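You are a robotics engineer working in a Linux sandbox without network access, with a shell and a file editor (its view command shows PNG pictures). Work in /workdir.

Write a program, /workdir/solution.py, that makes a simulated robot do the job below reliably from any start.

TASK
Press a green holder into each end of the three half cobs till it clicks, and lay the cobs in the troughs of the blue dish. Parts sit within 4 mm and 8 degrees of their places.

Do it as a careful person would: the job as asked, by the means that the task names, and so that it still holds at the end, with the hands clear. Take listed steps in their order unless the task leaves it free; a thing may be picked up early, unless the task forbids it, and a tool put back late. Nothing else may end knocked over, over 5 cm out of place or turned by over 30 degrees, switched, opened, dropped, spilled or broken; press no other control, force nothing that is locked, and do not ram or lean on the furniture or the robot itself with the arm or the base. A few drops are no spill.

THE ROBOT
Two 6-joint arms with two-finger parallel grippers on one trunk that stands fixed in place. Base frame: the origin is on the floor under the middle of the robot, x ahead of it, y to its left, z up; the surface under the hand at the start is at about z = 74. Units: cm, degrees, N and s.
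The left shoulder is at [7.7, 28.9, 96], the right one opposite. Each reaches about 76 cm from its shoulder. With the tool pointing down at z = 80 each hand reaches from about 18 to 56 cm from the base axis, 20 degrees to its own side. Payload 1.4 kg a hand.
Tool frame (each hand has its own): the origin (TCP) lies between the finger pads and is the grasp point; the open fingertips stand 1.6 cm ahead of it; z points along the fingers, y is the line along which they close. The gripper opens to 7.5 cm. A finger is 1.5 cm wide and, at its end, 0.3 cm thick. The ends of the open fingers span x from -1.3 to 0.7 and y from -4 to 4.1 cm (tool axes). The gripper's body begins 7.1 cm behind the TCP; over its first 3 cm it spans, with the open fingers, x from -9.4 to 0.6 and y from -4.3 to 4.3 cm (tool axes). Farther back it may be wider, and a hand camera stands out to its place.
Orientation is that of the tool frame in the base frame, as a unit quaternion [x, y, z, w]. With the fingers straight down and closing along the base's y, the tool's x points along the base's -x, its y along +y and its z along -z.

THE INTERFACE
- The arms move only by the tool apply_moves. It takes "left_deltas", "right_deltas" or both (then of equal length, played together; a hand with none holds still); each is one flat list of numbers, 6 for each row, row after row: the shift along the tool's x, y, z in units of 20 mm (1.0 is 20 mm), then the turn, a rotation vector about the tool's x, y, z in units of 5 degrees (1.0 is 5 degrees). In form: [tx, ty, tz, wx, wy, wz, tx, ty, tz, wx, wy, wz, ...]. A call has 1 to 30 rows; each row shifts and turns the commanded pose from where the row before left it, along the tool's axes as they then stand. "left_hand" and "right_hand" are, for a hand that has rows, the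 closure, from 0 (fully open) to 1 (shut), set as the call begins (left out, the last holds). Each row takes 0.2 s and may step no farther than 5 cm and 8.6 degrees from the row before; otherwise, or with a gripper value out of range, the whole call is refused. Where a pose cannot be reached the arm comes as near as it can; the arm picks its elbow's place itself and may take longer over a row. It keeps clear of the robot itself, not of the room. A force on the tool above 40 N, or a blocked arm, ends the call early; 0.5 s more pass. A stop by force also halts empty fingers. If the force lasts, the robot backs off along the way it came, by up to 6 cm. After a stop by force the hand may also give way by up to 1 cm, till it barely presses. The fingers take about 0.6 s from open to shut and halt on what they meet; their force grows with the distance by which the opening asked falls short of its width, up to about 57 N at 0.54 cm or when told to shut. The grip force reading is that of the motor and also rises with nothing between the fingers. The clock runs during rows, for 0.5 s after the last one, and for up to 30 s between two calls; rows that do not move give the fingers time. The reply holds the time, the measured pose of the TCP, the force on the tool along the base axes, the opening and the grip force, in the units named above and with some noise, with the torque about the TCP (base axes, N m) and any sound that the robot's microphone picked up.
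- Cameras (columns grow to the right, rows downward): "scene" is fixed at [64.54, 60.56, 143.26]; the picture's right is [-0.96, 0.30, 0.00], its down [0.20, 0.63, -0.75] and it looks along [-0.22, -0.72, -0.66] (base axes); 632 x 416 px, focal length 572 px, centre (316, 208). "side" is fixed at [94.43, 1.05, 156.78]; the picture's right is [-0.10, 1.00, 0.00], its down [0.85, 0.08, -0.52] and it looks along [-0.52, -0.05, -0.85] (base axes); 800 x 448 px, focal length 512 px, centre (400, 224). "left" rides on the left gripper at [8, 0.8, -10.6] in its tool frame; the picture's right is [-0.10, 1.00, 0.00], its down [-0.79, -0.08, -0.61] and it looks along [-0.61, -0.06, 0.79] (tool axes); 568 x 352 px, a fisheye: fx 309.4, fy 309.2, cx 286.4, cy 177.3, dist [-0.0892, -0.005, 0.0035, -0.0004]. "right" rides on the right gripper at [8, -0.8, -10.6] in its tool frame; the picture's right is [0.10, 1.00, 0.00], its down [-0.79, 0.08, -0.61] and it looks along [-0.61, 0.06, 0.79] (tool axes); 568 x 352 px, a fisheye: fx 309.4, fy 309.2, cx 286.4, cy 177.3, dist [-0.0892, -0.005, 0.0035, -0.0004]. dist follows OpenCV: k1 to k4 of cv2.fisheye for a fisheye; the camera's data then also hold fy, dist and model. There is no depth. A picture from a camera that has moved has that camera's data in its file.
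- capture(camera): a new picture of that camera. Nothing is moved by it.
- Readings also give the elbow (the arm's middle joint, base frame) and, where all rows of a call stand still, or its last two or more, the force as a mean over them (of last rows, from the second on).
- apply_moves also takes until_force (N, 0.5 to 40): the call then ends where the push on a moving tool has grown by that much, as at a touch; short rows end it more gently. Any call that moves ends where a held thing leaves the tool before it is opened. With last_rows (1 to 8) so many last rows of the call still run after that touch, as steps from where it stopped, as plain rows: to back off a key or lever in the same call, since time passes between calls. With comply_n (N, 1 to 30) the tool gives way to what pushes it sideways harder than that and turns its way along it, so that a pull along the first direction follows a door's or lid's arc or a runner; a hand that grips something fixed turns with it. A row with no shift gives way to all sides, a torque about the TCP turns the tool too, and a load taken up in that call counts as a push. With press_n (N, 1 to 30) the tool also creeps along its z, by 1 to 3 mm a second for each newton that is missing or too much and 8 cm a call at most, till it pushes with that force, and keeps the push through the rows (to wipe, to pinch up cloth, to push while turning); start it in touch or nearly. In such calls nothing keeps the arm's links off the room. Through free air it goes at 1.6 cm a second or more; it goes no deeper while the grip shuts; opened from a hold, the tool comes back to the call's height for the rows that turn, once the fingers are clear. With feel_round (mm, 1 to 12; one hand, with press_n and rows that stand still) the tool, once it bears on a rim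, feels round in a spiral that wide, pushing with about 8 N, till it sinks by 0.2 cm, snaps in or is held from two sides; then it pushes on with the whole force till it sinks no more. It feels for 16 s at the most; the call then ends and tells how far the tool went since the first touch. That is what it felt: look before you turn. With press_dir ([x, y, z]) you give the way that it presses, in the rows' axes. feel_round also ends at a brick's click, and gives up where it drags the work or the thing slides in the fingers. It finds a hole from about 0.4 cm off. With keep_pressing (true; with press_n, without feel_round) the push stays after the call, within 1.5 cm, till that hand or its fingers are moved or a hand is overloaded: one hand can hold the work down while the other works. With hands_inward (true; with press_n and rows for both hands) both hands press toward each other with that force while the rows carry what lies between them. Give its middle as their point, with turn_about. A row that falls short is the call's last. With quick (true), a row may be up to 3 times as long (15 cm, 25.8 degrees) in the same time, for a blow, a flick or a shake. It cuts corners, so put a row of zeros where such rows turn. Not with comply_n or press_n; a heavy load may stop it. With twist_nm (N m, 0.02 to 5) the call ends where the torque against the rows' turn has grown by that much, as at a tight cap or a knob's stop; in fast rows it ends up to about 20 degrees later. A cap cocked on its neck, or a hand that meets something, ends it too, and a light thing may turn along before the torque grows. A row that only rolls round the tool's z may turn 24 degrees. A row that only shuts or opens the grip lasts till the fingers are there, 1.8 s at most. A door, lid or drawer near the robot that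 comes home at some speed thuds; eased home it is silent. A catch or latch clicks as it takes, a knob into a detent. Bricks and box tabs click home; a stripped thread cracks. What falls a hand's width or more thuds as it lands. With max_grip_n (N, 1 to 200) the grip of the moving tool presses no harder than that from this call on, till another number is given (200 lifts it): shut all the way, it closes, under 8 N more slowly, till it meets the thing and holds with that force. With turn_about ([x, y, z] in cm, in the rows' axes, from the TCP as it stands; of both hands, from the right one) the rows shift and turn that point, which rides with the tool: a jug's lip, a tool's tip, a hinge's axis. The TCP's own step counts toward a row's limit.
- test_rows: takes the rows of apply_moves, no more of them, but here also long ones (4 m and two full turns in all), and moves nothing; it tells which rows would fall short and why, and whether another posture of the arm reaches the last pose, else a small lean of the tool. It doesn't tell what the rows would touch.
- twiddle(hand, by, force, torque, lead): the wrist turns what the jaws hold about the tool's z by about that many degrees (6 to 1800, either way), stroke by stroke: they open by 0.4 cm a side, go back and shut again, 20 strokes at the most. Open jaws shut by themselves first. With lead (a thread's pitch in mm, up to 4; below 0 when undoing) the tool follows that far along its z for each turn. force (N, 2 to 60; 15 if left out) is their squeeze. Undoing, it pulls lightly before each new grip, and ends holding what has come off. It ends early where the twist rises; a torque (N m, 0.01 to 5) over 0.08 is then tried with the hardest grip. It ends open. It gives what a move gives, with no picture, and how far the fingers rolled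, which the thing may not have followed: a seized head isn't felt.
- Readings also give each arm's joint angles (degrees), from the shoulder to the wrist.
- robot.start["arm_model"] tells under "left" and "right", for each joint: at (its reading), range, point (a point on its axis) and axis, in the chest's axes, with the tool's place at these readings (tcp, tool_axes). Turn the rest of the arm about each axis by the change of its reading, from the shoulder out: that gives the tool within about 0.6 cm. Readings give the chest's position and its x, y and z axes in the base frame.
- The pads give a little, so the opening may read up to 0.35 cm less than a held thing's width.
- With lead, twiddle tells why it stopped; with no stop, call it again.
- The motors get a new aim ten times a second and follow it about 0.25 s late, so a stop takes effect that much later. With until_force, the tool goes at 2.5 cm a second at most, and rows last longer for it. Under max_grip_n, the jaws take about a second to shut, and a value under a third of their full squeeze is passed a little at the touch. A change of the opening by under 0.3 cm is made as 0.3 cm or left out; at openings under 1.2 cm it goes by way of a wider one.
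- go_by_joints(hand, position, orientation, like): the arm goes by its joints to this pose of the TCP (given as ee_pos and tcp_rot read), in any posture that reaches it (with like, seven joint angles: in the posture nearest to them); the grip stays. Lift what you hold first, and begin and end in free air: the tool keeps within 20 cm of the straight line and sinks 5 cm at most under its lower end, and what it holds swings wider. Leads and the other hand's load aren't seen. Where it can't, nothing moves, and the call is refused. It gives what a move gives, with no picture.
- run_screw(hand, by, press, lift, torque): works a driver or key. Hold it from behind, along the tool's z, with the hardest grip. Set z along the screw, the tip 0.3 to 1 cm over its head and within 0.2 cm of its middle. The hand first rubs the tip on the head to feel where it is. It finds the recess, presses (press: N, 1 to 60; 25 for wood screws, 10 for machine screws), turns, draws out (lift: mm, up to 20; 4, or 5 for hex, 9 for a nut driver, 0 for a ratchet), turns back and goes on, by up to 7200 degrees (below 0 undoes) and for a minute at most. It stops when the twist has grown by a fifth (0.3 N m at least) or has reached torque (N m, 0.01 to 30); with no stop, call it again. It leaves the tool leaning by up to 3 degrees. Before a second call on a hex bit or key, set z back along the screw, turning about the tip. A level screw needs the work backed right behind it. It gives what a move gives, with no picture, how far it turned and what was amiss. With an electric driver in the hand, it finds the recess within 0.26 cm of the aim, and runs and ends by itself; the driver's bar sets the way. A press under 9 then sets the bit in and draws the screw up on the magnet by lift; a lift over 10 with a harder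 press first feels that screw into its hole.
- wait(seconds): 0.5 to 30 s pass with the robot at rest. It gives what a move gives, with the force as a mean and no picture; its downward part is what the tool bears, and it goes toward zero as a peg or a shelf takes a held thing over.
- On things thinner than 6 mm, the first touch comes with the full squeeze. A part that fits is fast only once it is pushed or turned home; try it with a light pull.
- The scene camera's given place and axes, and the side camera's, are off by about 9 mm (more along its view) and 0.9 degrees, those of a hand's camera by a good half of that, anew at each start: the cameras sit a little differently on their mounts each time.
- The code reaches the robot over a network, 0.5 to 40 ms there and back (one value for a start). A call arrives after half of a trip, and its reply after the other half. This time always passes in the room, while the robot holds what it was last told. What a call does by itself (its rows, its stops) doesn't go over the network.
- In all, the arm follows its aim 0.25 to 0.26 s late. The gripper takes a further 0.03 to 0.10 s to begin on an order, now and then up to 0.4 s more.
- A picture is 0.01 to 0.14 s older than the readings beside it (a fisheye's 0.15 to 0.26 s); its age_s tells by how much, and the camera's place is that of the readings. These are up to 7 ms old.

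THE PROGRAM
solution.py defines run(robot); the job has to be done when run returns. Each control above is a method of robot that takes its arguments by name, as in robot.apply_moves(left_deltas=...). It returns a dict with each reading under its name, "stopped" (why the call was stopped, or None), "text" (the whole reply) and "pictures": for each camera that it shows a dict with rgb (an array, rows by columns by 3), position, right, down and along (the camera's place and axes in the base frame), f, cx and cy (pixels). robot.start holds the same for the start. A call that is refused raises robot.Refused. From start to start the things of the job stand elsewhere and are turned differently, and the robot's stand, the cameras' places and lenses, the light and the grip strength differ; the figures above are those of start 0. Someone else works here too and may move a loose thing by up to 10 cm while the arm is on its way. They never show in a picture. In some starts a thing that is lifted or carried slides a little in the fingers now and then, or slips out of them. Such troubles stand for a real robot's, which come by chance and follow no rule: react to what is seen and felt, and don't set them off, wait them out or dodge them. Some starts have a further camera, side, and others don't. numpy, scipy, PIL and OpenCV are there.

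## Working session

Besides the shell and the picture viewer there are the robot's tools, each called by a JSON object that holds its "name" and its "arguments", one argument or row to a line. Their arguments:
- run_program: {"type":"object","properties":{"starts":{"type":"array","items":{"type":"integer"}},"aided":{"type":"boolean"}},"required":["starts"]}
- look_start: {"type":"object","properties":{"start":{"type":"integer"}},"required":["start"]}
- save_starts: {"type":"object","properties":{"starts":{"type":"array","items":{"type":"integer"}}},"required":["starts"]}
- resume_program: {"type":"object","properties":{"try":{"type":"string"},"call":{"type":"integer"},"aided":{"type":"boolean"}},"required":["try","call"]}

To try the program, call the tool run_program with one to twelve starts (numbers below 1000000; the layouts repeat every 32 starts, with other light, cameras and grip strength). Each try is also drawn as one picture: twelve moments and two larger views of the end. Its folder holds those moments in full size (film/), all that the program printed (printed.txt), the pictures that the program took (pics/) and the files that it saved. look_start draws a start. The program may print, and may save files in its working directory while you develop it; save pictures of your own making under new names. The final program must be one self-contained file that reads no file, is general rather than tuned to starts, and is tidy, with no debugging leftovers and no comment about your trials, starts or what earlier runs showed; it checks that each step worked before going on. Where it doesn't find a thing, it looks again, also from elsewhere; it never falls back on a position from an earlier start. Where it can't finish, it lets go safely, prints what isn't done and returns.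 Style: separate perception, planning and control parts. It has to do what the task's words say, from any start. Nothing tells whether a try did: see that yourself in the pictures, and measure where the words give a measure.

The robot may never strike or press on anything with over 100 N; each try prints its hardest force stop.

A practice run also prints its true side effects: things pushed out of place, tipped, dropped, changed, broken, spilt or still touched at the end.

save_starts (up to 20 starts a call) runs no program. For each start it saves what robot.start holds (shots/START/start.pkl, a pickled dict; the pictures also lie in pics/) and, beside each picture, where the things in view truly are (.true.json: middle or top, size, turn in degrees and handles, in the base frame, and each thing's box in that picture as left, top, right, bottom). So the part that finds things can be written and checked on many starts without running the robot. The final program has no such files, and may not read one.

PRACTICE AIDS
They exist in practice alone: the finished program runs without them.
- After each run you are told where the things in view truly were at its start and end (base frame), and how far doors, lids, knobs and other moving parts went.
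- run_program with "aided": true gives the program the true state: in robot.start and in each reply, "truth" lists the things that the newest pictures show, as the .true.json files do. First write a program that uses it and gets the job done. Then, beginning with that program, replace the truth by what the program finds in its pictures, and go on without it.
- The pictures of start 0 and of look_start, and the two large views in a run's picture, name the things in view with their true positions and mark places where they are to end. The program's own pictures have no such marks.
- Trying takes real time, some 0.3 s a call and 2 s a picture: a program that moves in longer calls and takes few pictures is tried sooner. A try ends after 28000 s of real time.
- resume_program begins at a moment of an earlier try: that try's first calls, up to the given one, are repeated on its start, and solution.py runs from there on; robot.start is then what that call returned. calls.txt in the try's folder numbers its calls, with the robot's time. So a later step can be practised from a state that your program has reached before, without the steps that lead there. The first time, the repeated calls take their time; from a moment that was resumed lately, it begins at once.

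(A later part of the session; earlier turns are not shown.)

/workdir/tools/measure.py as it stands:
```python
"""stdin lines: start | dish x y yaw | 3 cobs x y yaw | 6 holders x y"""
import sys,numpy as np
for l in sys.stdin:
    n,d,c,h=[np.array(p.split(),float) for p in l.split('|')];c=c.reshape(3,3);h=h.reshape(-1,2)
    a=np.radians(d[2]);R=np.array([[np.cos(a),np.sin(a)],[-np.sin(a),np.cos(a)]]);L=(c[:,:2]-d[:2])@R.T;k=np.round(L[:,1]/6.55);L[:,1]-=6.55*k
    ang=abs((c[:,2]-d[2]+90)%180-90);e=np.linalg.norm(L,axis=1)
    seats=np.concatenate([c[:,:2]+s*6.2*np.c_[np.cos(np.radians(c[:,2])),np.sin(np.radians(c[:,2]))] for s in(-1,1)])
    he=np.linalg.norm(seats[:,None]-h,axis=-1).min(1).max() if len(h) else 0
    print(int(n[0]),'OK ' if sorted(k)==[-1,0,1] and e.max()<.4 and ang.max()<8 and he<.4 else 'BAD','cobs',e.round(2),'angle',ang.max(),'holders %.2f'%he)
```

View /workdir/runs/033_start1032/film.png

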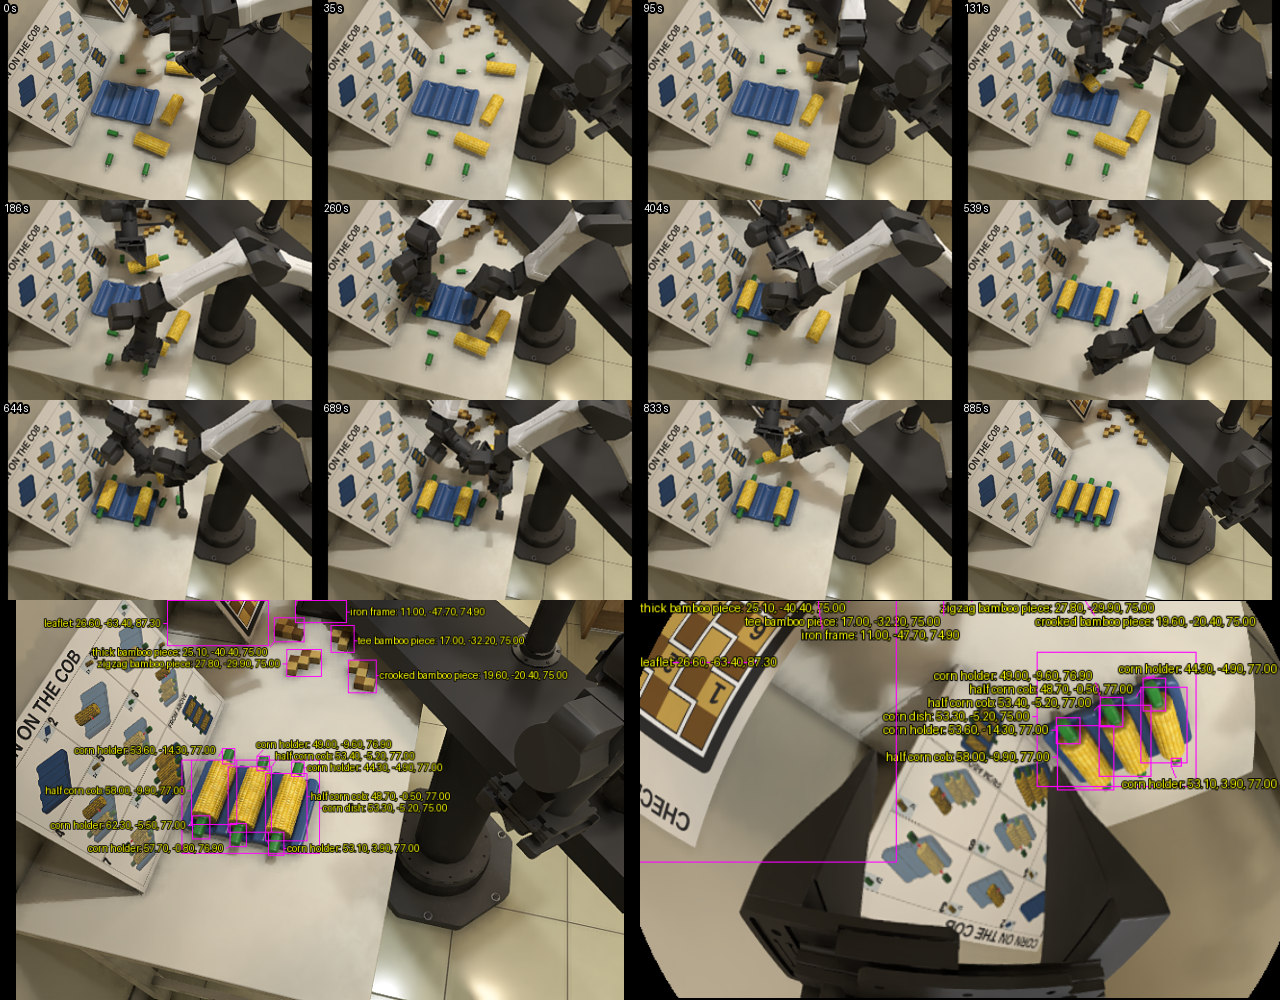

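{"name": "run_program", "arguments": {
  "starts": [1046,1047,1048,1049,1050,1051,1052,1053,1054,1055]
}}

```text
start 1046: the program ran to its end; ended at 757 s after 466 calls; force stops 0; side effects: none; picture: runs/034_start1046/film.png
truly, at the start (base frame, cm): corn dish middle [46.3, 39.0, 75.0], turned -90.0 degrees; half corn cob middle [28.9, 53.7, 76.2], turned 163.0 degrees; half corn cob middle [28.6, 41.1, 76.2], turned -109.0 degrees; half corn cob middle [29.5, 19.9, 76.2], turned -167.0 degrees; corn holder middle [40.1, 60.5, 74.9], turned -54.0 degrees; corn holder middle [50.2, 52.9, 74.9], turned 9.0 degrees; corn holder middle [53.4, 63.0, 74.9], turned -107.0 degrees; corn holder middle [46.5, 28.2, 74.9], turned 20.0 degrees; corn holder middle [48.6, 12.0, 74.9], turned 77.0 degrees; corn holder middle [50.5, 20.6, 74.9], turned 75.0 degrees; crooked bamboo piece middle [33.3, 4.4, 75.0], turned 0.0 degrees; hooked bamboo piece middle [29.3, -4.5, 75.0], turned -86.0 degrees; tee bamboo piece middle [39.8, -5.8, 75.0], turned -2.0 degrees; long bamboo piece middle [32.1, -14.8, 75.0], turned -87.0 degrees; zigzag bamboo piece middle [45.8, 3.5, 75.0], turned -88.0 degrees; thick bamboo piece middle [51.3, -5.8, 75.0], turned 86.0 degrees
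truly, at the end (base frame, cm): corn dish middle [46.3, 39.0, 75.0], turned -90.0 degrees; half corn cob middle [53.0, 38.8, 76.9], turned -90.0 degrees; half corn cob middle [39.8, 39.1, 77.0], turned -90.0 degrees; half corn cob middle [46.3, 39.0, 76.9], turned 90.0 degrees; corn holder middle [39.8, 32.9, 76.9], turned -180.0 degrees; corn holder middle [46.4, 32.8, 76.9], turned 0.0 degrees; corn holder middle [39.8, 45.3, 77.0], turned 180.0 degrees; corn holder middle [46.3, 45.2, 76.9], turned 0.0 degrees; corn holder middle [53.0, 32.5, 76.9], turned -180.0 degrees; corn holder middle [53.0, 45.0, 76.9], turned -180.0 degrees; square bamboo piece middle [31.0, -28.2, 75.0], turned -82.0 degrees; stepped bamboo piece middle [38.8, -36.2, 75.0], turned -93.0 degrees; long bamboo piece middle [32.1, -14.8, 75.0], turned -87.0 degrees; iron frame middle [46.5, -21.0, 74.9], turned -90.0 degrees; notched bamboo piece middle [50.8, -36.2, 75.0], turned 3.0 degrees; hooked bamboo piece middle [29.3, -4.5, 75.0], turned -86.0 degrees
Trouble: a cob is not where it was
Done.

start 1047: the program ran to its end; ended at 956 s after 596 calls; force stops 0; side effects: none; picture: runs/034_start1047/film.png
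truly, at the start (base frame, cm): corn dish middle [53.7, -10.6, 75.0], turned -134.0 degrees; half corn cob middle [53.6, 12.2, 76.2], turned -150.0 degrees; half corn cob middle [39.7, 1.3, 76.2], turned 47.0 degrees; half corn cob middle [28.1, -10.6, 76.2], turned 141.0 degrees; corn holder middle [65.7, 5.7, 74.9], turned -146.0 degrees; corn holder middle [65.4, -4.7, 74.9], turned -43.0 degrees; corn holder middle [73.4, -0.6, 74.9], turned -171.0 degrees; corn holder middle [41.1, -16.0, 74.9], turned -18.0 degrees; corn holder middle [33.7, -21.7, 74.9], turned 27.0 degrees; corn holder middle [48.1, -25.5, 74.9], turned 92.0 degrees; crooked bamboo piece middle [19.6, -27.5, 75.0], turned -45.0 degrees; zigzag bamboo piece middle [27.8, -37.0, 75.0], turned -133.0 degrees; tee bamboo piece middle [17.0, -39.3, 75.0], turned -47.0 degrees; hooked bamboo piece middle [10.5, -31.0, 75.0], turned -131.0 degrees; leaflet middle [69.1, -28.1, 87.3], turned -135.0 degrees; thick bamboo piece middle [25.1, -47.4, 75.0], turned 41.0 degrees
truly, at the end (base frame, cm): corn dish middle [53.7, -10.6, 75.0], turned -134.0 degrees; half corn cob middle [49.0, -6.0, 77.0], turned 46.0 degrees; half corn cob middle [53.6, -10.6, 76.9], turned 46.0 degrees; half corn cob middle [58.2, -15.2, 76.9], turned 46.0 degrees; corn holder middle [44.7, -10.5, 76.9], turned 136.0 degrees; corn holder middle [53.9, -19.7, 76.9], turned -44.0 degrees; corn holder middle [57.9, -6.1, 76.9], turned -44.0 degrees; corn holder middle [49.3, -15.1, 76.9], turned -44.0 degrees; corn holder middle [62.5, -10.8, 76.9], turned -44.0 degrees; corn holder middle [53.3, -1.5, 76.9], turned -44.0 degrees; zigzag bamboo piece middle [27.8, -37.0, 75.0], turned -133.0 degrees; crooked bamboo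 piece middle [19.6, -27.5, 75.0], turned -45.0 degrees; tee bamboo piece middle [17.0, -39.3, 75.0], turned -47.0 degrees; thick bamboo piece middle [25.1, -47.4, 75.0], turned 41.0 degrees; hooked bamboo piece middle [10.5, -31.0, 75.0], turned -131.0 degrees; leaflet middle [69.1, -28.1, 87.3], turned -135.0 degrees
Trouble: stopped in row 4 (right hand): the held thing left the tool; the commanded pose is now the measured one
Trouble: stopped in row 8 (left hand): the held thing left the tool; the commanded pose is now the measured one
Trouble: stopped in row 7 (left hand): the held thing left the tool; the commanded pose is now the measured one
Done.

start 1048: the program ran to its end; ended at 776 s after 486 calls; force stops 0; side effects: none; picture: runs/034_start1048/film.png
truly, at the start (base frame, cm): corn dish middle [53.4, -5.3, 75.0], turned -137.0 degrees; half corn cob middle [49.8, 18.3, 76.2], turned -19.0 degrees; half corn cob middle [39.4, 2.1, 76.2], turned -136.0 degrees; half corn cob middle [25.3, -8.4, 76.2], turned 149.0 degrees; corn holder middle [67.5, 13.0, 74.9], turned -144.0 degrees; corn holder middle [57.8, 8.7, 74.9], turned -50.0 degrees; corn holder middle [70.5, 3.5, 74.9], turned -136.0 degrees; corn holder middle [38.9, -11.1, 74.9], turned 2.0 degrees; corn holder middle [29.5, -18.3, 74.9], turned 30.0 degrees; corn holder middle [44.4, -17.8, 74.9], turned 70.0 degrees; zigzag bamboo piece middle [27.8, -29.9, 75.0], turned -133.0 degrees; crooked bamboo piece middle [19.6, -20.4, 75.0], turned -45.0 degrees; tee bamboo piece middle [17.0, -32.2, 75.0], turned -47.0 degrees; thick bamboo piece middle [25.1, -40.4, 75.0], turned 41.0 degrees; leaflet middle [69.1, -21.0, 87.3], turned -135.0 degrees; iron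 frame middle [11.0, -47.7, 74.9], turned -135.0 degrees
truly, at the end (base frame, cm): corn dish middle [53.3, -5.3, 75.0], turned -137.0 degrees; half corn cob middle [53.4, -5.3, 76.9], turned 44.0 degrees; half corn cob middle [57.8, -10.1, 76.9], turned -137.0 degrees; half corn cob middle [48.9, -0.6, 77.0], turned 43.0 degrees; corn holder middle [62.3, -5.8, 76.9], turned 133.0 degrees; corn holder middle [53.2, -14.3, 76.9], turned -47.0 degrees; corn holder middle [53.4, 3.7, 76.9], turned -47.0 degrees; corn holder middle [57.9, -1.0, 76.9], turned -47.0 degrees; corn holder middle [48.9, -9.6, 76.9], turned -46.0 degrees; corn holder middle [44.4, -4.8, 76.9], turned 134.0 degrees; zigzag bamboo piece middle [27.8, -29.9, 75.0], turned -133.0 degrees; thick bamboo piece middle [25.1, -40.4, 75.0], turned 41.0 degrees; crooked bamboo piece middle [19.6, -20.4, 75.0], turned -45.0 degrees; tee bamboo piece middle [17.0, -32.2, 75.0], turned -47.0 degrees; iron frame middle [11.0, -47.7, 74.9], turned -135.0 degrees; leaflet middle [26.6, -63.4, 87.3], turned -135.0 degrees
Done.

start 1049: the program ran to its end; ended at 819 s after 509 calls; force stops 0; side effects: none; picture: runs/034_start1049/film.png
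truly, at the start (base frame, cm): corn dish middle [55.4, -0.9, 75.0], turned -139.0 degrees; half corn cob middle [58.3, 25.3, 76.2], turned -160.0 degrees; half corn cob middle [44.0, 13.3, 76.2], turned -140.0 degrees; half corn cob middle [30.8, -1.8, 76.2], turned 9.0 degrees; corn holder middle [70.5, 14.4, 74.9], turned -111.0 degrees; corn holder middle [63.2, 13.1, 74.9], turned -53.0 degrees; corn holder middle [67.3, 6.3, 74.9], turned -167.0 degrees; corn holder middle [42.8, -9.1, 74.9], turned -19.0 degrees; corn holder middle [34.8, -17.7, 74.9], turned 5.0 degrees; corn holder middle [48.6, -12.6, 74.9], turned 53.0 degrees; crooked bamboo piece middle [23.1, -16.9, 75.0], turned -45.0 degrees; zigzag bamboo piece middle [31.3, -26.4, 75.0], turned -133.0 degrees; tee bamboo piece middle [20.5, -28.7, 75.0], turned -47.0 degrees; hooked bamboo piece middle [14.0, -20.4, 75.0], turned -131.0 degrees; thick bamboo piece middle [28.6, -36.8, 75.0], turned 41.0 degrees; iron frame middle [14.5, -44.2, 74.9], turned -135.0 degrees
truly, at the end (base frame, cm): corn dish middle [55.4, -0.9, 75.0], turned -139.0 degrees; half corn cob middle [59.4, -6.0, 76.9], turned -139.0 degrees; half corn cob middle [51.0, 4.0, 77.0], turned -139.0 degrees; half corn cob middle [55.4, -1.0, 77.0], turned -139.0 degrees; corn holder middle [60.1, 3.1, 77.0], turned 131.0 degrees; corn holder middle [64.1, -1.9, 76.9], turned -49.0 degrees; corn holder middle [54.7, -10.0, 76.9], turned -49.0 degrees; corn holder middle [46.3, -0.1, 77.0], turned 131.0 degrees; corn holder middle [55.7, 8.0, 77.0], turned 131.0 degrees; corn holder middle [50.7, -5.0, 77.0], turned -49.0 degrees; zigzag bamboo piece middle [31.3, -26.4, 75.0], turned -133.0 degrees; thick bamboo piece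 middle [28.6, -36.8, 75.0], turned 41.0 degrees; tee bamboo piece middle [20.5, -28.7, 75.0], turned -47.0 degrees; crooked bamboo piece middle [23.1, -16.9, 75.0], turned -45.0 degrees; hooked bamboo piece middle [14.0, -20.4, 75.0], turned -131.0 degrees; leaflet middle [30.2, -59.9, 87.3], turned -135.0 degrees
Done.

start 1050: the program ran to its end; ended at 1672 s after 810 calls; force stops 0; side effects: cob holder3 on the floor; cob on the floor; cob holder4 on the floor; picture: runs/034_start1050/film.png
truly, at the start (base frame, cm): corn dish middle [60.7, 3.5, 75.0], turned -140.0 degrees; half corn cob middle [61.7, 26.1, 76.2], turned -155.0 degrees; half corn cob middle [48.4, 18.4, 76.2], turned -148.0 degrees; half corn cob middle [34.1, -2.4, 76.2], turned 44.0 degrees; corn holder middle [73.5, 22.1, 74.9], turned -102.0 degrees; corn holder middle [69.1, 16.1, 74.9], turned -24.0 degrees; corn holder middle [75.2, 9.8, 74.9], turned -146.0 degrees; corn holder middle [47.4, -5.4, 74.9], turned -30.0 degrees; corn holder middle [43.4, -19.8, 74.9], turned -5.0 degrees; corn holder middle [57.7, -10.9, 74.9], turned 88.0 degrees; crooked bamboo piece middle [26.7, -13.4, 75.0], turned -45.0 degrees; hooked bamboo piece middle [17.5, -16.8, 75.0], turned -131.0 degrees; tee bamboo piece middle [24.0, -25.2, 75.0], turned -47.0 degrees; zigzag bamboo piece middle [34.9, -22.8, 75.0], turned -133.0 degrees; thick bamboo piece middle [32.2, -33.3, 75.0], turned 41.0 degrees; iron frame middle [18.0, -40.7, 74.9], turned -135.0 degrees
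truly, at the end (base frame, cm): corn dish middle [57.0, 1.9, 75.0], turned -124.0 degrees; half corn cob middle [62.5, -1.9, 76.9], turned -125.0 degrees; half corn cob middle [57.1, 1.8, 77.0], turned -124.0 degrees; half corn cob middle [22.9, 26.2, 2.2], turned 158.0 degrees; corn holder middle [66.1, 3.2, 76.9], turned -35.0 degrees; corn holder middle [58.9, -7.0, 76.9], turned -35.0 degrees; corn holder middle [53.6, -3.4, 77.0], turned -34.0 degrees; corn holder middle [28.7, 23.8, 2.3], turned -111.0 degrees; corn holder middle [17.0, 28.5, 2.2], turned 77.0 degrees; corn holder middle [60.6, 6.9, 76.9], turned 146.0 degrees; thick bamboo piece middle [32.2, -33.3, 75.0], turned 41.0 degrees; zigzag bamboo piece middle [34.9, -22.8, 75.0], turned -133.0 degrees; tee bamboo piece middle [24.0, -25.2, 75.0], turned -47.0 degrees; crooked bamboo piece middle [26.7, -13.4, 75.0], turned -45.0 degrees; leaflet middle [33.7, -56.3, 87.3], turned -135.0 degrees; iron frame middle [18.0, -40.7, 74.9], turned -135.0 degrees
Trouble: something is in the way of the left hand
Trouble: a cob is not where it was
Not done: a cob was not found

start 1051: the program ran to its end; ended at 764 s after 469 calls; force stops 0; side effects: none; picture: runs/034_start1051/film.png
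truly, at the start (base frame, cm): corn dish middle [57.3, 1.6, 75.0], turned -144.0 degrees; half corn cob middle [56.5, 23.7, 76.2], turned -48.0 degrees; half corn cob middle [43.7, 12.3, 76.2], turned -150.0 degrees; half corn cob middle [32.0, -4.6, 76.2], turned -159.0 degrees; corn holder middle [70.9, 14.9, 74.9], turned -140.0 degrees; corn holder middle [63.2, 12.0, 74.9], turned -45.0 degrees; corn holder middle [65.3, 17.1, 74.9], turned 180.0 degrees; corn holder middle [51.8, -12.6, 74.9], turned -46.0 degrees; corn holder middle [37.8, -20.6, 74.9], turned 54.0 degrees; corn holder middle [43.2, -6.4, 74.9], turned 85.0 degrees; crooked bamboo piece middle [23.1, -16.9, 75.0], turned -45.0 degrees; hooked bamboo piece middle [14.0, -20.4, 75.0], turned -131.0 degrees; zigzag bamboo piece middle [31.3, -26.4, 75.0], turned -133.0 degrees; tee bamboo piece middle [20.5, -28.7, 75.0], turned -47.0 degrees; thick bamboo piece middle [28.6, -36.8, 75.0], turned 41.0 degrees; iron frame middle [14.5, -44.2, 74.9], turned -135.0 degrees
truly, at the end (base frame, cm): corn dish middle [57.3, 1.6, 75.0], turned -144.0 degrees; half corn cob middle [57.2, 1.5, 76.9], turned 36.0 degrees; half corn cob middle [61.3, -3.8, 76.9], turned -145.0 degrees; half corn cob middle [53.4, 6.9, 76.9], turned -145.0 degrees; corn holder middle [62.2, 5.2, 76.9], turned 126.0 degrees; corn holder middle [48.3, 3.3, 76.9], turned 125.0 degrees; corn holder middle [66.4, -0.2, 76.9], turned 125.0 degrees; corn holder middle [58.5, 10.5, 76.9], turned -55.0 degrees; corn holder middle [52.2, -2.1, 76.9], turned -54.0 degrees; corn holder middle [56.2, -7.4, 76.9], turned -55.0 degrees; zigzag bamboo piece middle [31.3, -26.4, 75.0], turned -133.0 degrees; thick bamboo piece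 middle [28.6, -36.8, 75.0], turned 41.0 degrees; tee bamboo piece middle [20.5, -28.7, 75.0], turned -47.0 degrees; crooked bamboo piece middle [23.1, -16.9, 75.0], turned -45.0 degrees; hooked bamboo piece middle [14.0, -20.4, 75.0], turned -131.0 degrees; leaflet middle [30.2, -59.9, 87.3], turned -135.0 degrees
Done.

start 1052: the program ran to its end; ended at 827 s after 508 calls; force stops 0; side effects: none; picture: runs/034_start1052/film.png
truly, at the start (base frame, cm): corn dish middle [56.2, -1.3, 75.0], turned -129.0 degrees; half corn cob middle [57.1, 22.3, 76.2], turned 107.0 degrees; half corn cob middle [44.5, 13.3, 76.2], turned -128.0 degrees; half corn cob middle [31.3, -3.7, 76.2], turned 35.0 degrees; corn holder middle [69.5, 18.1, 74.9], turned -114.0 degrees; corn holder middle [64.2, 6.4, 74.9], turned -52.0 degrees; corn holder middle [74.8, 12.9, 74.9], turned -140.0 degrees; corn holder middle [45.9, -9.9, 74.9], turned -5.0 degrees; corn holder middle [39.6, -15.4, 74.9], turned 44.0 degrees; corn holder middle [45.3, -22.0, 74.9], turned 91.0 degrees; crooked bamboo piece middle [23.1, -16.9, 75.0], turned -45.0 degrees; zigzag bamboo piece middle [31.3, -26.4, 75.0], turned -133.0 degrees; tee bamboo piece middle [20.5, -28.7, 75.0], turned -47.0 degrees; hooked bamboo piece middle [14.0, -20.4, 75.0], turned -131.0 degrees; thick bamboo piece middle [28.6, -36.8, 75.0], turned 41.0 degrees; iron frame middle [14.5, -44.2, 74.9], turned -135.0 degrees
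truly, at the end (base frame, cm): corn dish middle [56.2, -1.3, 75.0], turned -129.0 degrees; half corn cob middle [51.0, 2.7, 77.0], turned -129.0 degrees; half corn cob middle [56.3, -1.3, 77.0], turned 51.0 degrees; half corn cob middle [61.3, -5.4, 76.9], turned 51.0 degrees; corn holder middle [65.2, -0.6, 76.9], turned -39.0 degrees; corn holder middle [57.4, -10.3, 76.9], turned -39.0 degrees; corn holder middle [60.2, 3.5, 77.0], turned -39.0 degrees; corn holder middle [47.1, -2.2, 77.0], turned 141.0 degrees; corn holder middle [52.4, -6.2, 77.0], turned -39.0 degrees; corn holder middle [54.9, 7.5, 77.0], turned -39.0 degrees; zigzag bamboo piece middle [31.3, -26.4, 75.0], turned -133.0 degrees; thick bamboo piece middle [28.6, -36.8, 75.0], turned 41.0 degrees; tee bamboo piece middle [20.5, -28.7, 75.0], turned -47.0 degrees; crooked bamboo piece middle [23.1, -16.9, 75.0], turned -45.0 degrees; leaflet middle [30.2, -59.9, 87.3], turned -135.0 degrees; iron frame middle [14.5, -44.2, 74.9], turned -135.0 degrees
Done.

start 1053: the program ran to its end; ended at 804 s after 504 calls; force stops 0; side effects: none; picture: runs/034_start1053/film.png
truly, at the start (base frame, cm): corn dish middle [54.9, -3.3, 75.0], turned -138.0 degrees; half corn cob middle [52.0, 20.3, 76.2], turned 66.0 degrees; half corn cob middle [42.3, 8.1, 76.2], turned -118.0 degrees; half corn cob middle [25.2, -6.3, 76.2], turned -90.0 degrees; corn holder middle [58.2, 13.3, 74.9], turned -145.0 degrees; corn holder middle [60.5, 6.3, 74.9], turned -47.0 degrees; corn holder middle [70.9, 7.0, 74.9], turned -121.0 degrees; corn holder middle [45.8, -14.4, 74.9], turned -27.0 degrees; corn holder middle [34.0, -14.7, 74.9], turned 15.0 degrees; corn holder middle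 [42.4, -20.1, 74.9], turned 61.0 degrees; crooked bamboo piece middle [19.6, -20.4, 75.0], turned -45.0 degrees; zigzag bamboo piece middle [27.8, -29.9, 75.0], turned -133.0 degrees; tee bamboo piece middle [17.0, -32.2, 75.0], turned -47.0 degrees; thick bamboo piece middle [25.1, -40.4, 75.0], turned 41.0 degrees; leaflet middle [69.1, -21.0, 87.3], turned -135.0 degrees
truly, at the end (base frame, cm): corn dish middle [54.9, -3.3, 75.0], turned -138.0 degrees; half corn cob middle [50.5, 1.5, 77.0], turned 42.0 degrees; half corn cob middle [59.4, -8.2, 77.0], turned -138.0 degrees; half corn cob middle [54.8, -3.4, 77.0], turned -138.0 degrees; corn holder middle [64.0, -4.1, 77.0], turned -48.0 degrees; corn holder middle [54.7, -12.3, 76.9], turned -48.0 degrees; corn holder middle [59.4, 0.8, 76.9], turned -48.0 degrees; corn holder middle [55.0, 5.7, 77.0], turned -48.0 degrees; corn holder middle [50.2, -7.6, 76.9], turned -48.0 degrees; corn holder middle [45.9, -2.7, 77.0], turned 132.0 degrees; zigzag bamboo piece middle [27.8, -29.9, 75.0], turned -133.0 degrees; thick bamboo piece middle [25.1, -40.4, 75.0], turned 41.0 degrees; crooked bamboo piece middle [19.6, -20.4, 75.0], turned -45.0 degrees; tee bamboo piece middle [17.0, -32.2, 75.0], turned -47.0 degrees; iron frame middle [11.0, -47.7, 74.9], turned -135.0 degrees; leaflet middle [26.6, -63.4, 87.3], turned -135.0 degrees
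Done.

start 1054: the program ran to its end; ended at 804 s after 502 calls; force stops 0; side effects: none; picture: runs/034_start1054/film.png
truly, at the start (base frame, cm): corn dish middle [51.3, -3.0, 75.0], turned -133.0 degrees; half corn cob middle [51.8, 18.4, 76.2], turned -112.0 degrees; half corn cob middle [34.6, 5.6, 76.2], turned -141.0 degrees; half corn cob middle [26.1, -9.1, 76.2], turned -55.0 degrees; corn holder middle [61.5, 16.8, 74.9], turned -128.0 degrees; corn holder middle [58.8, 9.5, 74.9], turned -47.0 degrees; corn holder middle [65.7, 6.6, 74.9], turned -158.0 degrees; corn holder middle [43.1, -13.7, 74.9], turned 22.0 degrees; corn holder middle [36.9, -10.9, 74.9], turned 56.0 degrees; corn holder middle [42.9, -26.9, 74.9], turned 53.0 degrees; crooked bamboo piece middle [19.6, -20.4, 75.0], turned -45.0 degrees; zigzag bamboo piece middle [27.8, -29.9, 75.0], turned -133.0 degrees; tee bamboo piece middle [17.0, -32.2, 75.0], turned -47.0 degrees; hooked bamboo piece middle [10.5, -23.9, 75.0], turned -131.0 degrees; thick bamboo piece middle [25.1, -40.4, 75.0], turned 41.0 degrees; leaflet middle [69.4, -19.8, 87.3], turned -135.0 degrees
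truly, at the end (base frame, cm): corn dish middle [51.3, -3.0, 75.0], turned -133.0 degrees; half corn cob middle [51.3, -2.9, 76.9], turned -133.0 degrees; half corn cob middle [56.1, -7.5, 76.9], turned -133.0 degrees; half corn cob middle [46.7, 1.6, 76.9], turned -133.0 degrees; corn holder middle [55.6, 1.6, 76.9], turned -43.0 degrees; corn holder middle [60.4, -3.0, 76.9], turned 137.0 degrees; corn holder middle [47.1, -7.5, 76.9], turned -43.0 degrees; corn holder middle [50.9, 6.2, 76.9], turned -43.0 degrees; corn holder middle [51.9, -12.0, 76.9], turned -43.0 degrees; corn holder middle [42.5, -3.0, 76.9], turned 137.0 degrees; zigzag bamboo piece middle [27.8, -29.9, 75.0], turned -133.0 degrees; thick bamboo piece middle [25.1, -40.4, 75.0], turned 41.0 degrees; tee bamboo piece middle [17.0, -32.2, 75.0], turned -47.0 degrees; crooked bamboo piece middle [19.6, -20.4, 75.0], turned -45.0 degrees; hooked bamboo piece middle [10.5, -23.9, 75.0], turned -131.0 degrees; iron frame middle [11.0, -47.7, 74.9], turned -135.0 degrees
Done.

start 1055: the program ran to its end; ended at 808 s after 485 calls; force stops 0; side effects: none; picture: runs/034_start1055/film.png
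truly, at the start (base frame, cm): corn dish middle [40.5, 43.1, 75.0], turned -90.0 degrees; half corn cob middle [25.3, 58.2, 76.2], turned -93.0 degrees; half corn cob middle [22.4, 42.7, 76.2], turned 119.0 degrees; half corn cob middle [25.0, 23.3, 76.2], turned 165.0 degrees; corn holder middle [40.0, 62.0, 74.9], turned -64.0 degrees; corn holder middle [33.6, 55.9, 74.9], turned 5.0 degrees; corn holder middle [45.9, 63.6, 74.9], turned -93.0 degrees; corn holder middle [36.0, 30.2, 74.9], turned 25.0 degrees; corn holder middle [39.8, 15.8, 74.9], turned 66.0 degrees; corn holder middle [47.0, 17.4, 74.9], turned 121.0 degrees; crooked bamboo piece middle [28.3, 4.4, 75.0], turned 0.0 degrees; hooked bamboo piece middle [24.3, -4.5, 75.0], turned -86.0 degrees; tee bamboo piece middle [34.8, -5.8, 75.0], turned -2.0 degrees; zigzag bamboo piece middle [40.8, 3.5, 75.0], turned -88.0 degrees; long bamboo piece middle [27.1, -14.8, 75.0], turned -87.0 degrees; thick bamboo piece middle [46.3, -5.8, 75.0], turned 86.0 degrees
truly, at the end (base frame, cm): corn dish middle [40.5, 43.1, 75.0], turned -90.0 degrees; half corn cob middle [47.1, 43.0, 76.9], turned -91.0 degrees; half corn cob middle [33.9, 43.2, 76.9], turned -90.0 degrees; half corn cob middle [40.5, 43.1, 76.9], turned -90.0 degrees; corn holder middle [33.9, 37.0, 76.9], turned 180.0 degrees; corn holder middle [40.5, 49.3, 76.9], turned -180.0 degrees; corn holder middle [34.0, 49.4, 76.9], turned 0.0 degrees; corn holder middle [40.5, 36.9, 76.9], turned -180.0 degrees; corn holder middle [47.0, 36.8, 76.9], turned 179.0 degrees; corn holder middle [47.2, 49.2, 76.9], turned 179.0 degrees; square bamboo piece middle [26.0, -28.2, 75.0], turned -82.0 degrees; stepped bamboo piece middle [33.8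, -36.2, 75.0], turned -93.0 degrees; iron frame middle [41.5, -21.0, 74.9], turned -90.0 degrees; notched bamboo piece middle [45.8, -36.2, 75.0], turned 3.0 degrees; long bamboo piece middle [27.1, -14.8, 75.0], turned -87.0 degrees; tee bamboo piece middle [34.8, -5.8, 75.0], turned -2.0 degrees
Done.
```

```bash
cd /workdir && python3 tools/measure.py <<'E'
1046|46.3 39.0 -90|53.0 38.8 -90 39.8 39.1 -90 46.3 39.0 90|39.8 32.9 46.4 32.8 39.8 45.3 46.3 45.2 53.0 32.5 53.0 45.0
1047|53.7 -10.6 -134|49.0 -6.0 46 53.6 -10.6 46 58.2 -15.2 46|44.7 -10.5 53.9 -19.7 57.9 -6.1 49.3 -15.1 62.5 -10.8 53.3 -1.5
1048|53.3 -5.3 -137|53.4 -5.3 44 57.8 -10.1 -137 48.9 -0.6 43|62.3 -5.8 53.2 -14.3 53.4 3.7 57.9 -1.0 48.9 -9.6 44.4 -4.8
1049|55.4 -0.9 -139|59.4 -6.0 -139 51.0 4.0 -139 55.4 -1.0 -139|60.1 3.1 64.1 -1.9 54.7 -10.0 46.3 -0.1 55.7 8.0 50.7 -5.0
1051|57.3 1.6 -144|57.2 1.5 36 61.3 -3.8 -145 53.4 6.9 -145|62.2 5.2 48.3 3.3 66.4 -0.2 58.5 10.5 52.2 -2.1 56.2 -7.4
1052|56.2 -1.3 -129|51.0 2.7 -129 56.3 -1.3 51 61.3 -5.4 51|65.2 -0.6 57.4 -10.3 60.2 3.5 47.1 -2.2 52.4 -6.2 54.9 7.5
1053|54.9 -3.3 -138|50.5 1.5 42 59.4 -8.2 -138 54.8 -3.4 -138|64.0 -4.1 54.7 -12.3 59.4 0.8 55.0 5.7 50.2 -7.6 45.9 -2.7
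1054|51.3 -3.0 -133|51.3 -2.9 -133 56.1 -7.5 -133 46.7 1.6 -133|55.6 1.6 60.4 -3.0 47.1 -7.5 50.9 6.2 51.9 -12.0 42.5 -3.0
1055|40.5 43.1 -90|47.1 43.0 -91 33.9 43.2 -90 40.5 43.1 -90|33.9 37.0 40.5 49.3 34.0 49.4 40.5 36.9 47.0 36.8 47.2 49.2
E
ls runs/034_start1050 runs/034_start1050/film; ls runs/034_start1050/pics | wc -l; cat runs/034_start1050/printed.txt
```

```text
1046 OK  cobs [0.25 0.11 0.  ] angle 0.0 holders 0.10
1047 OK  cobs [0.05 0.1  0.22] angle 0.0 holders 0.06
1048 OK  cobs [0.1  0.03 0.11] angle 1.0 holders 0.08
1049 OK  cobs [0.34 0.11 0.1 ] angle 0.0 holders 0.07
1051 OK  cobs [0.14 0.18 0.05] angle 1.0 holders 0.06
1052 OK  cobs [0.16 0.1  0.02] angle 0.0 holders 0.08
1053 OK  cobs [0.07 0.12 0.14] angle 0.0 holders 0.12
1054 OK  cobs [0.1  0.03 0.23] angle 0.0 holders 0.08
1055 OK  cobs [0.11 0.11 0.  ] angle 1.0 holders 0.10
runs/034_start1050:
calls.txt
film
film.png
pics
printed.txt
solution.py

runs/034_start1050/film:
00_0s.png
01_86s.png
02_144s.png
03_307s.png
04_459s.png
05_692s.png
06_800s.png
07_1097s.png
08_1192s.png
09_1436s.png
10_1551s.png
11_1672s.png
538
Trouble: something is in the way of the left hand
Trouble: a cob is not where it was
Not done: a cob was not found
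```

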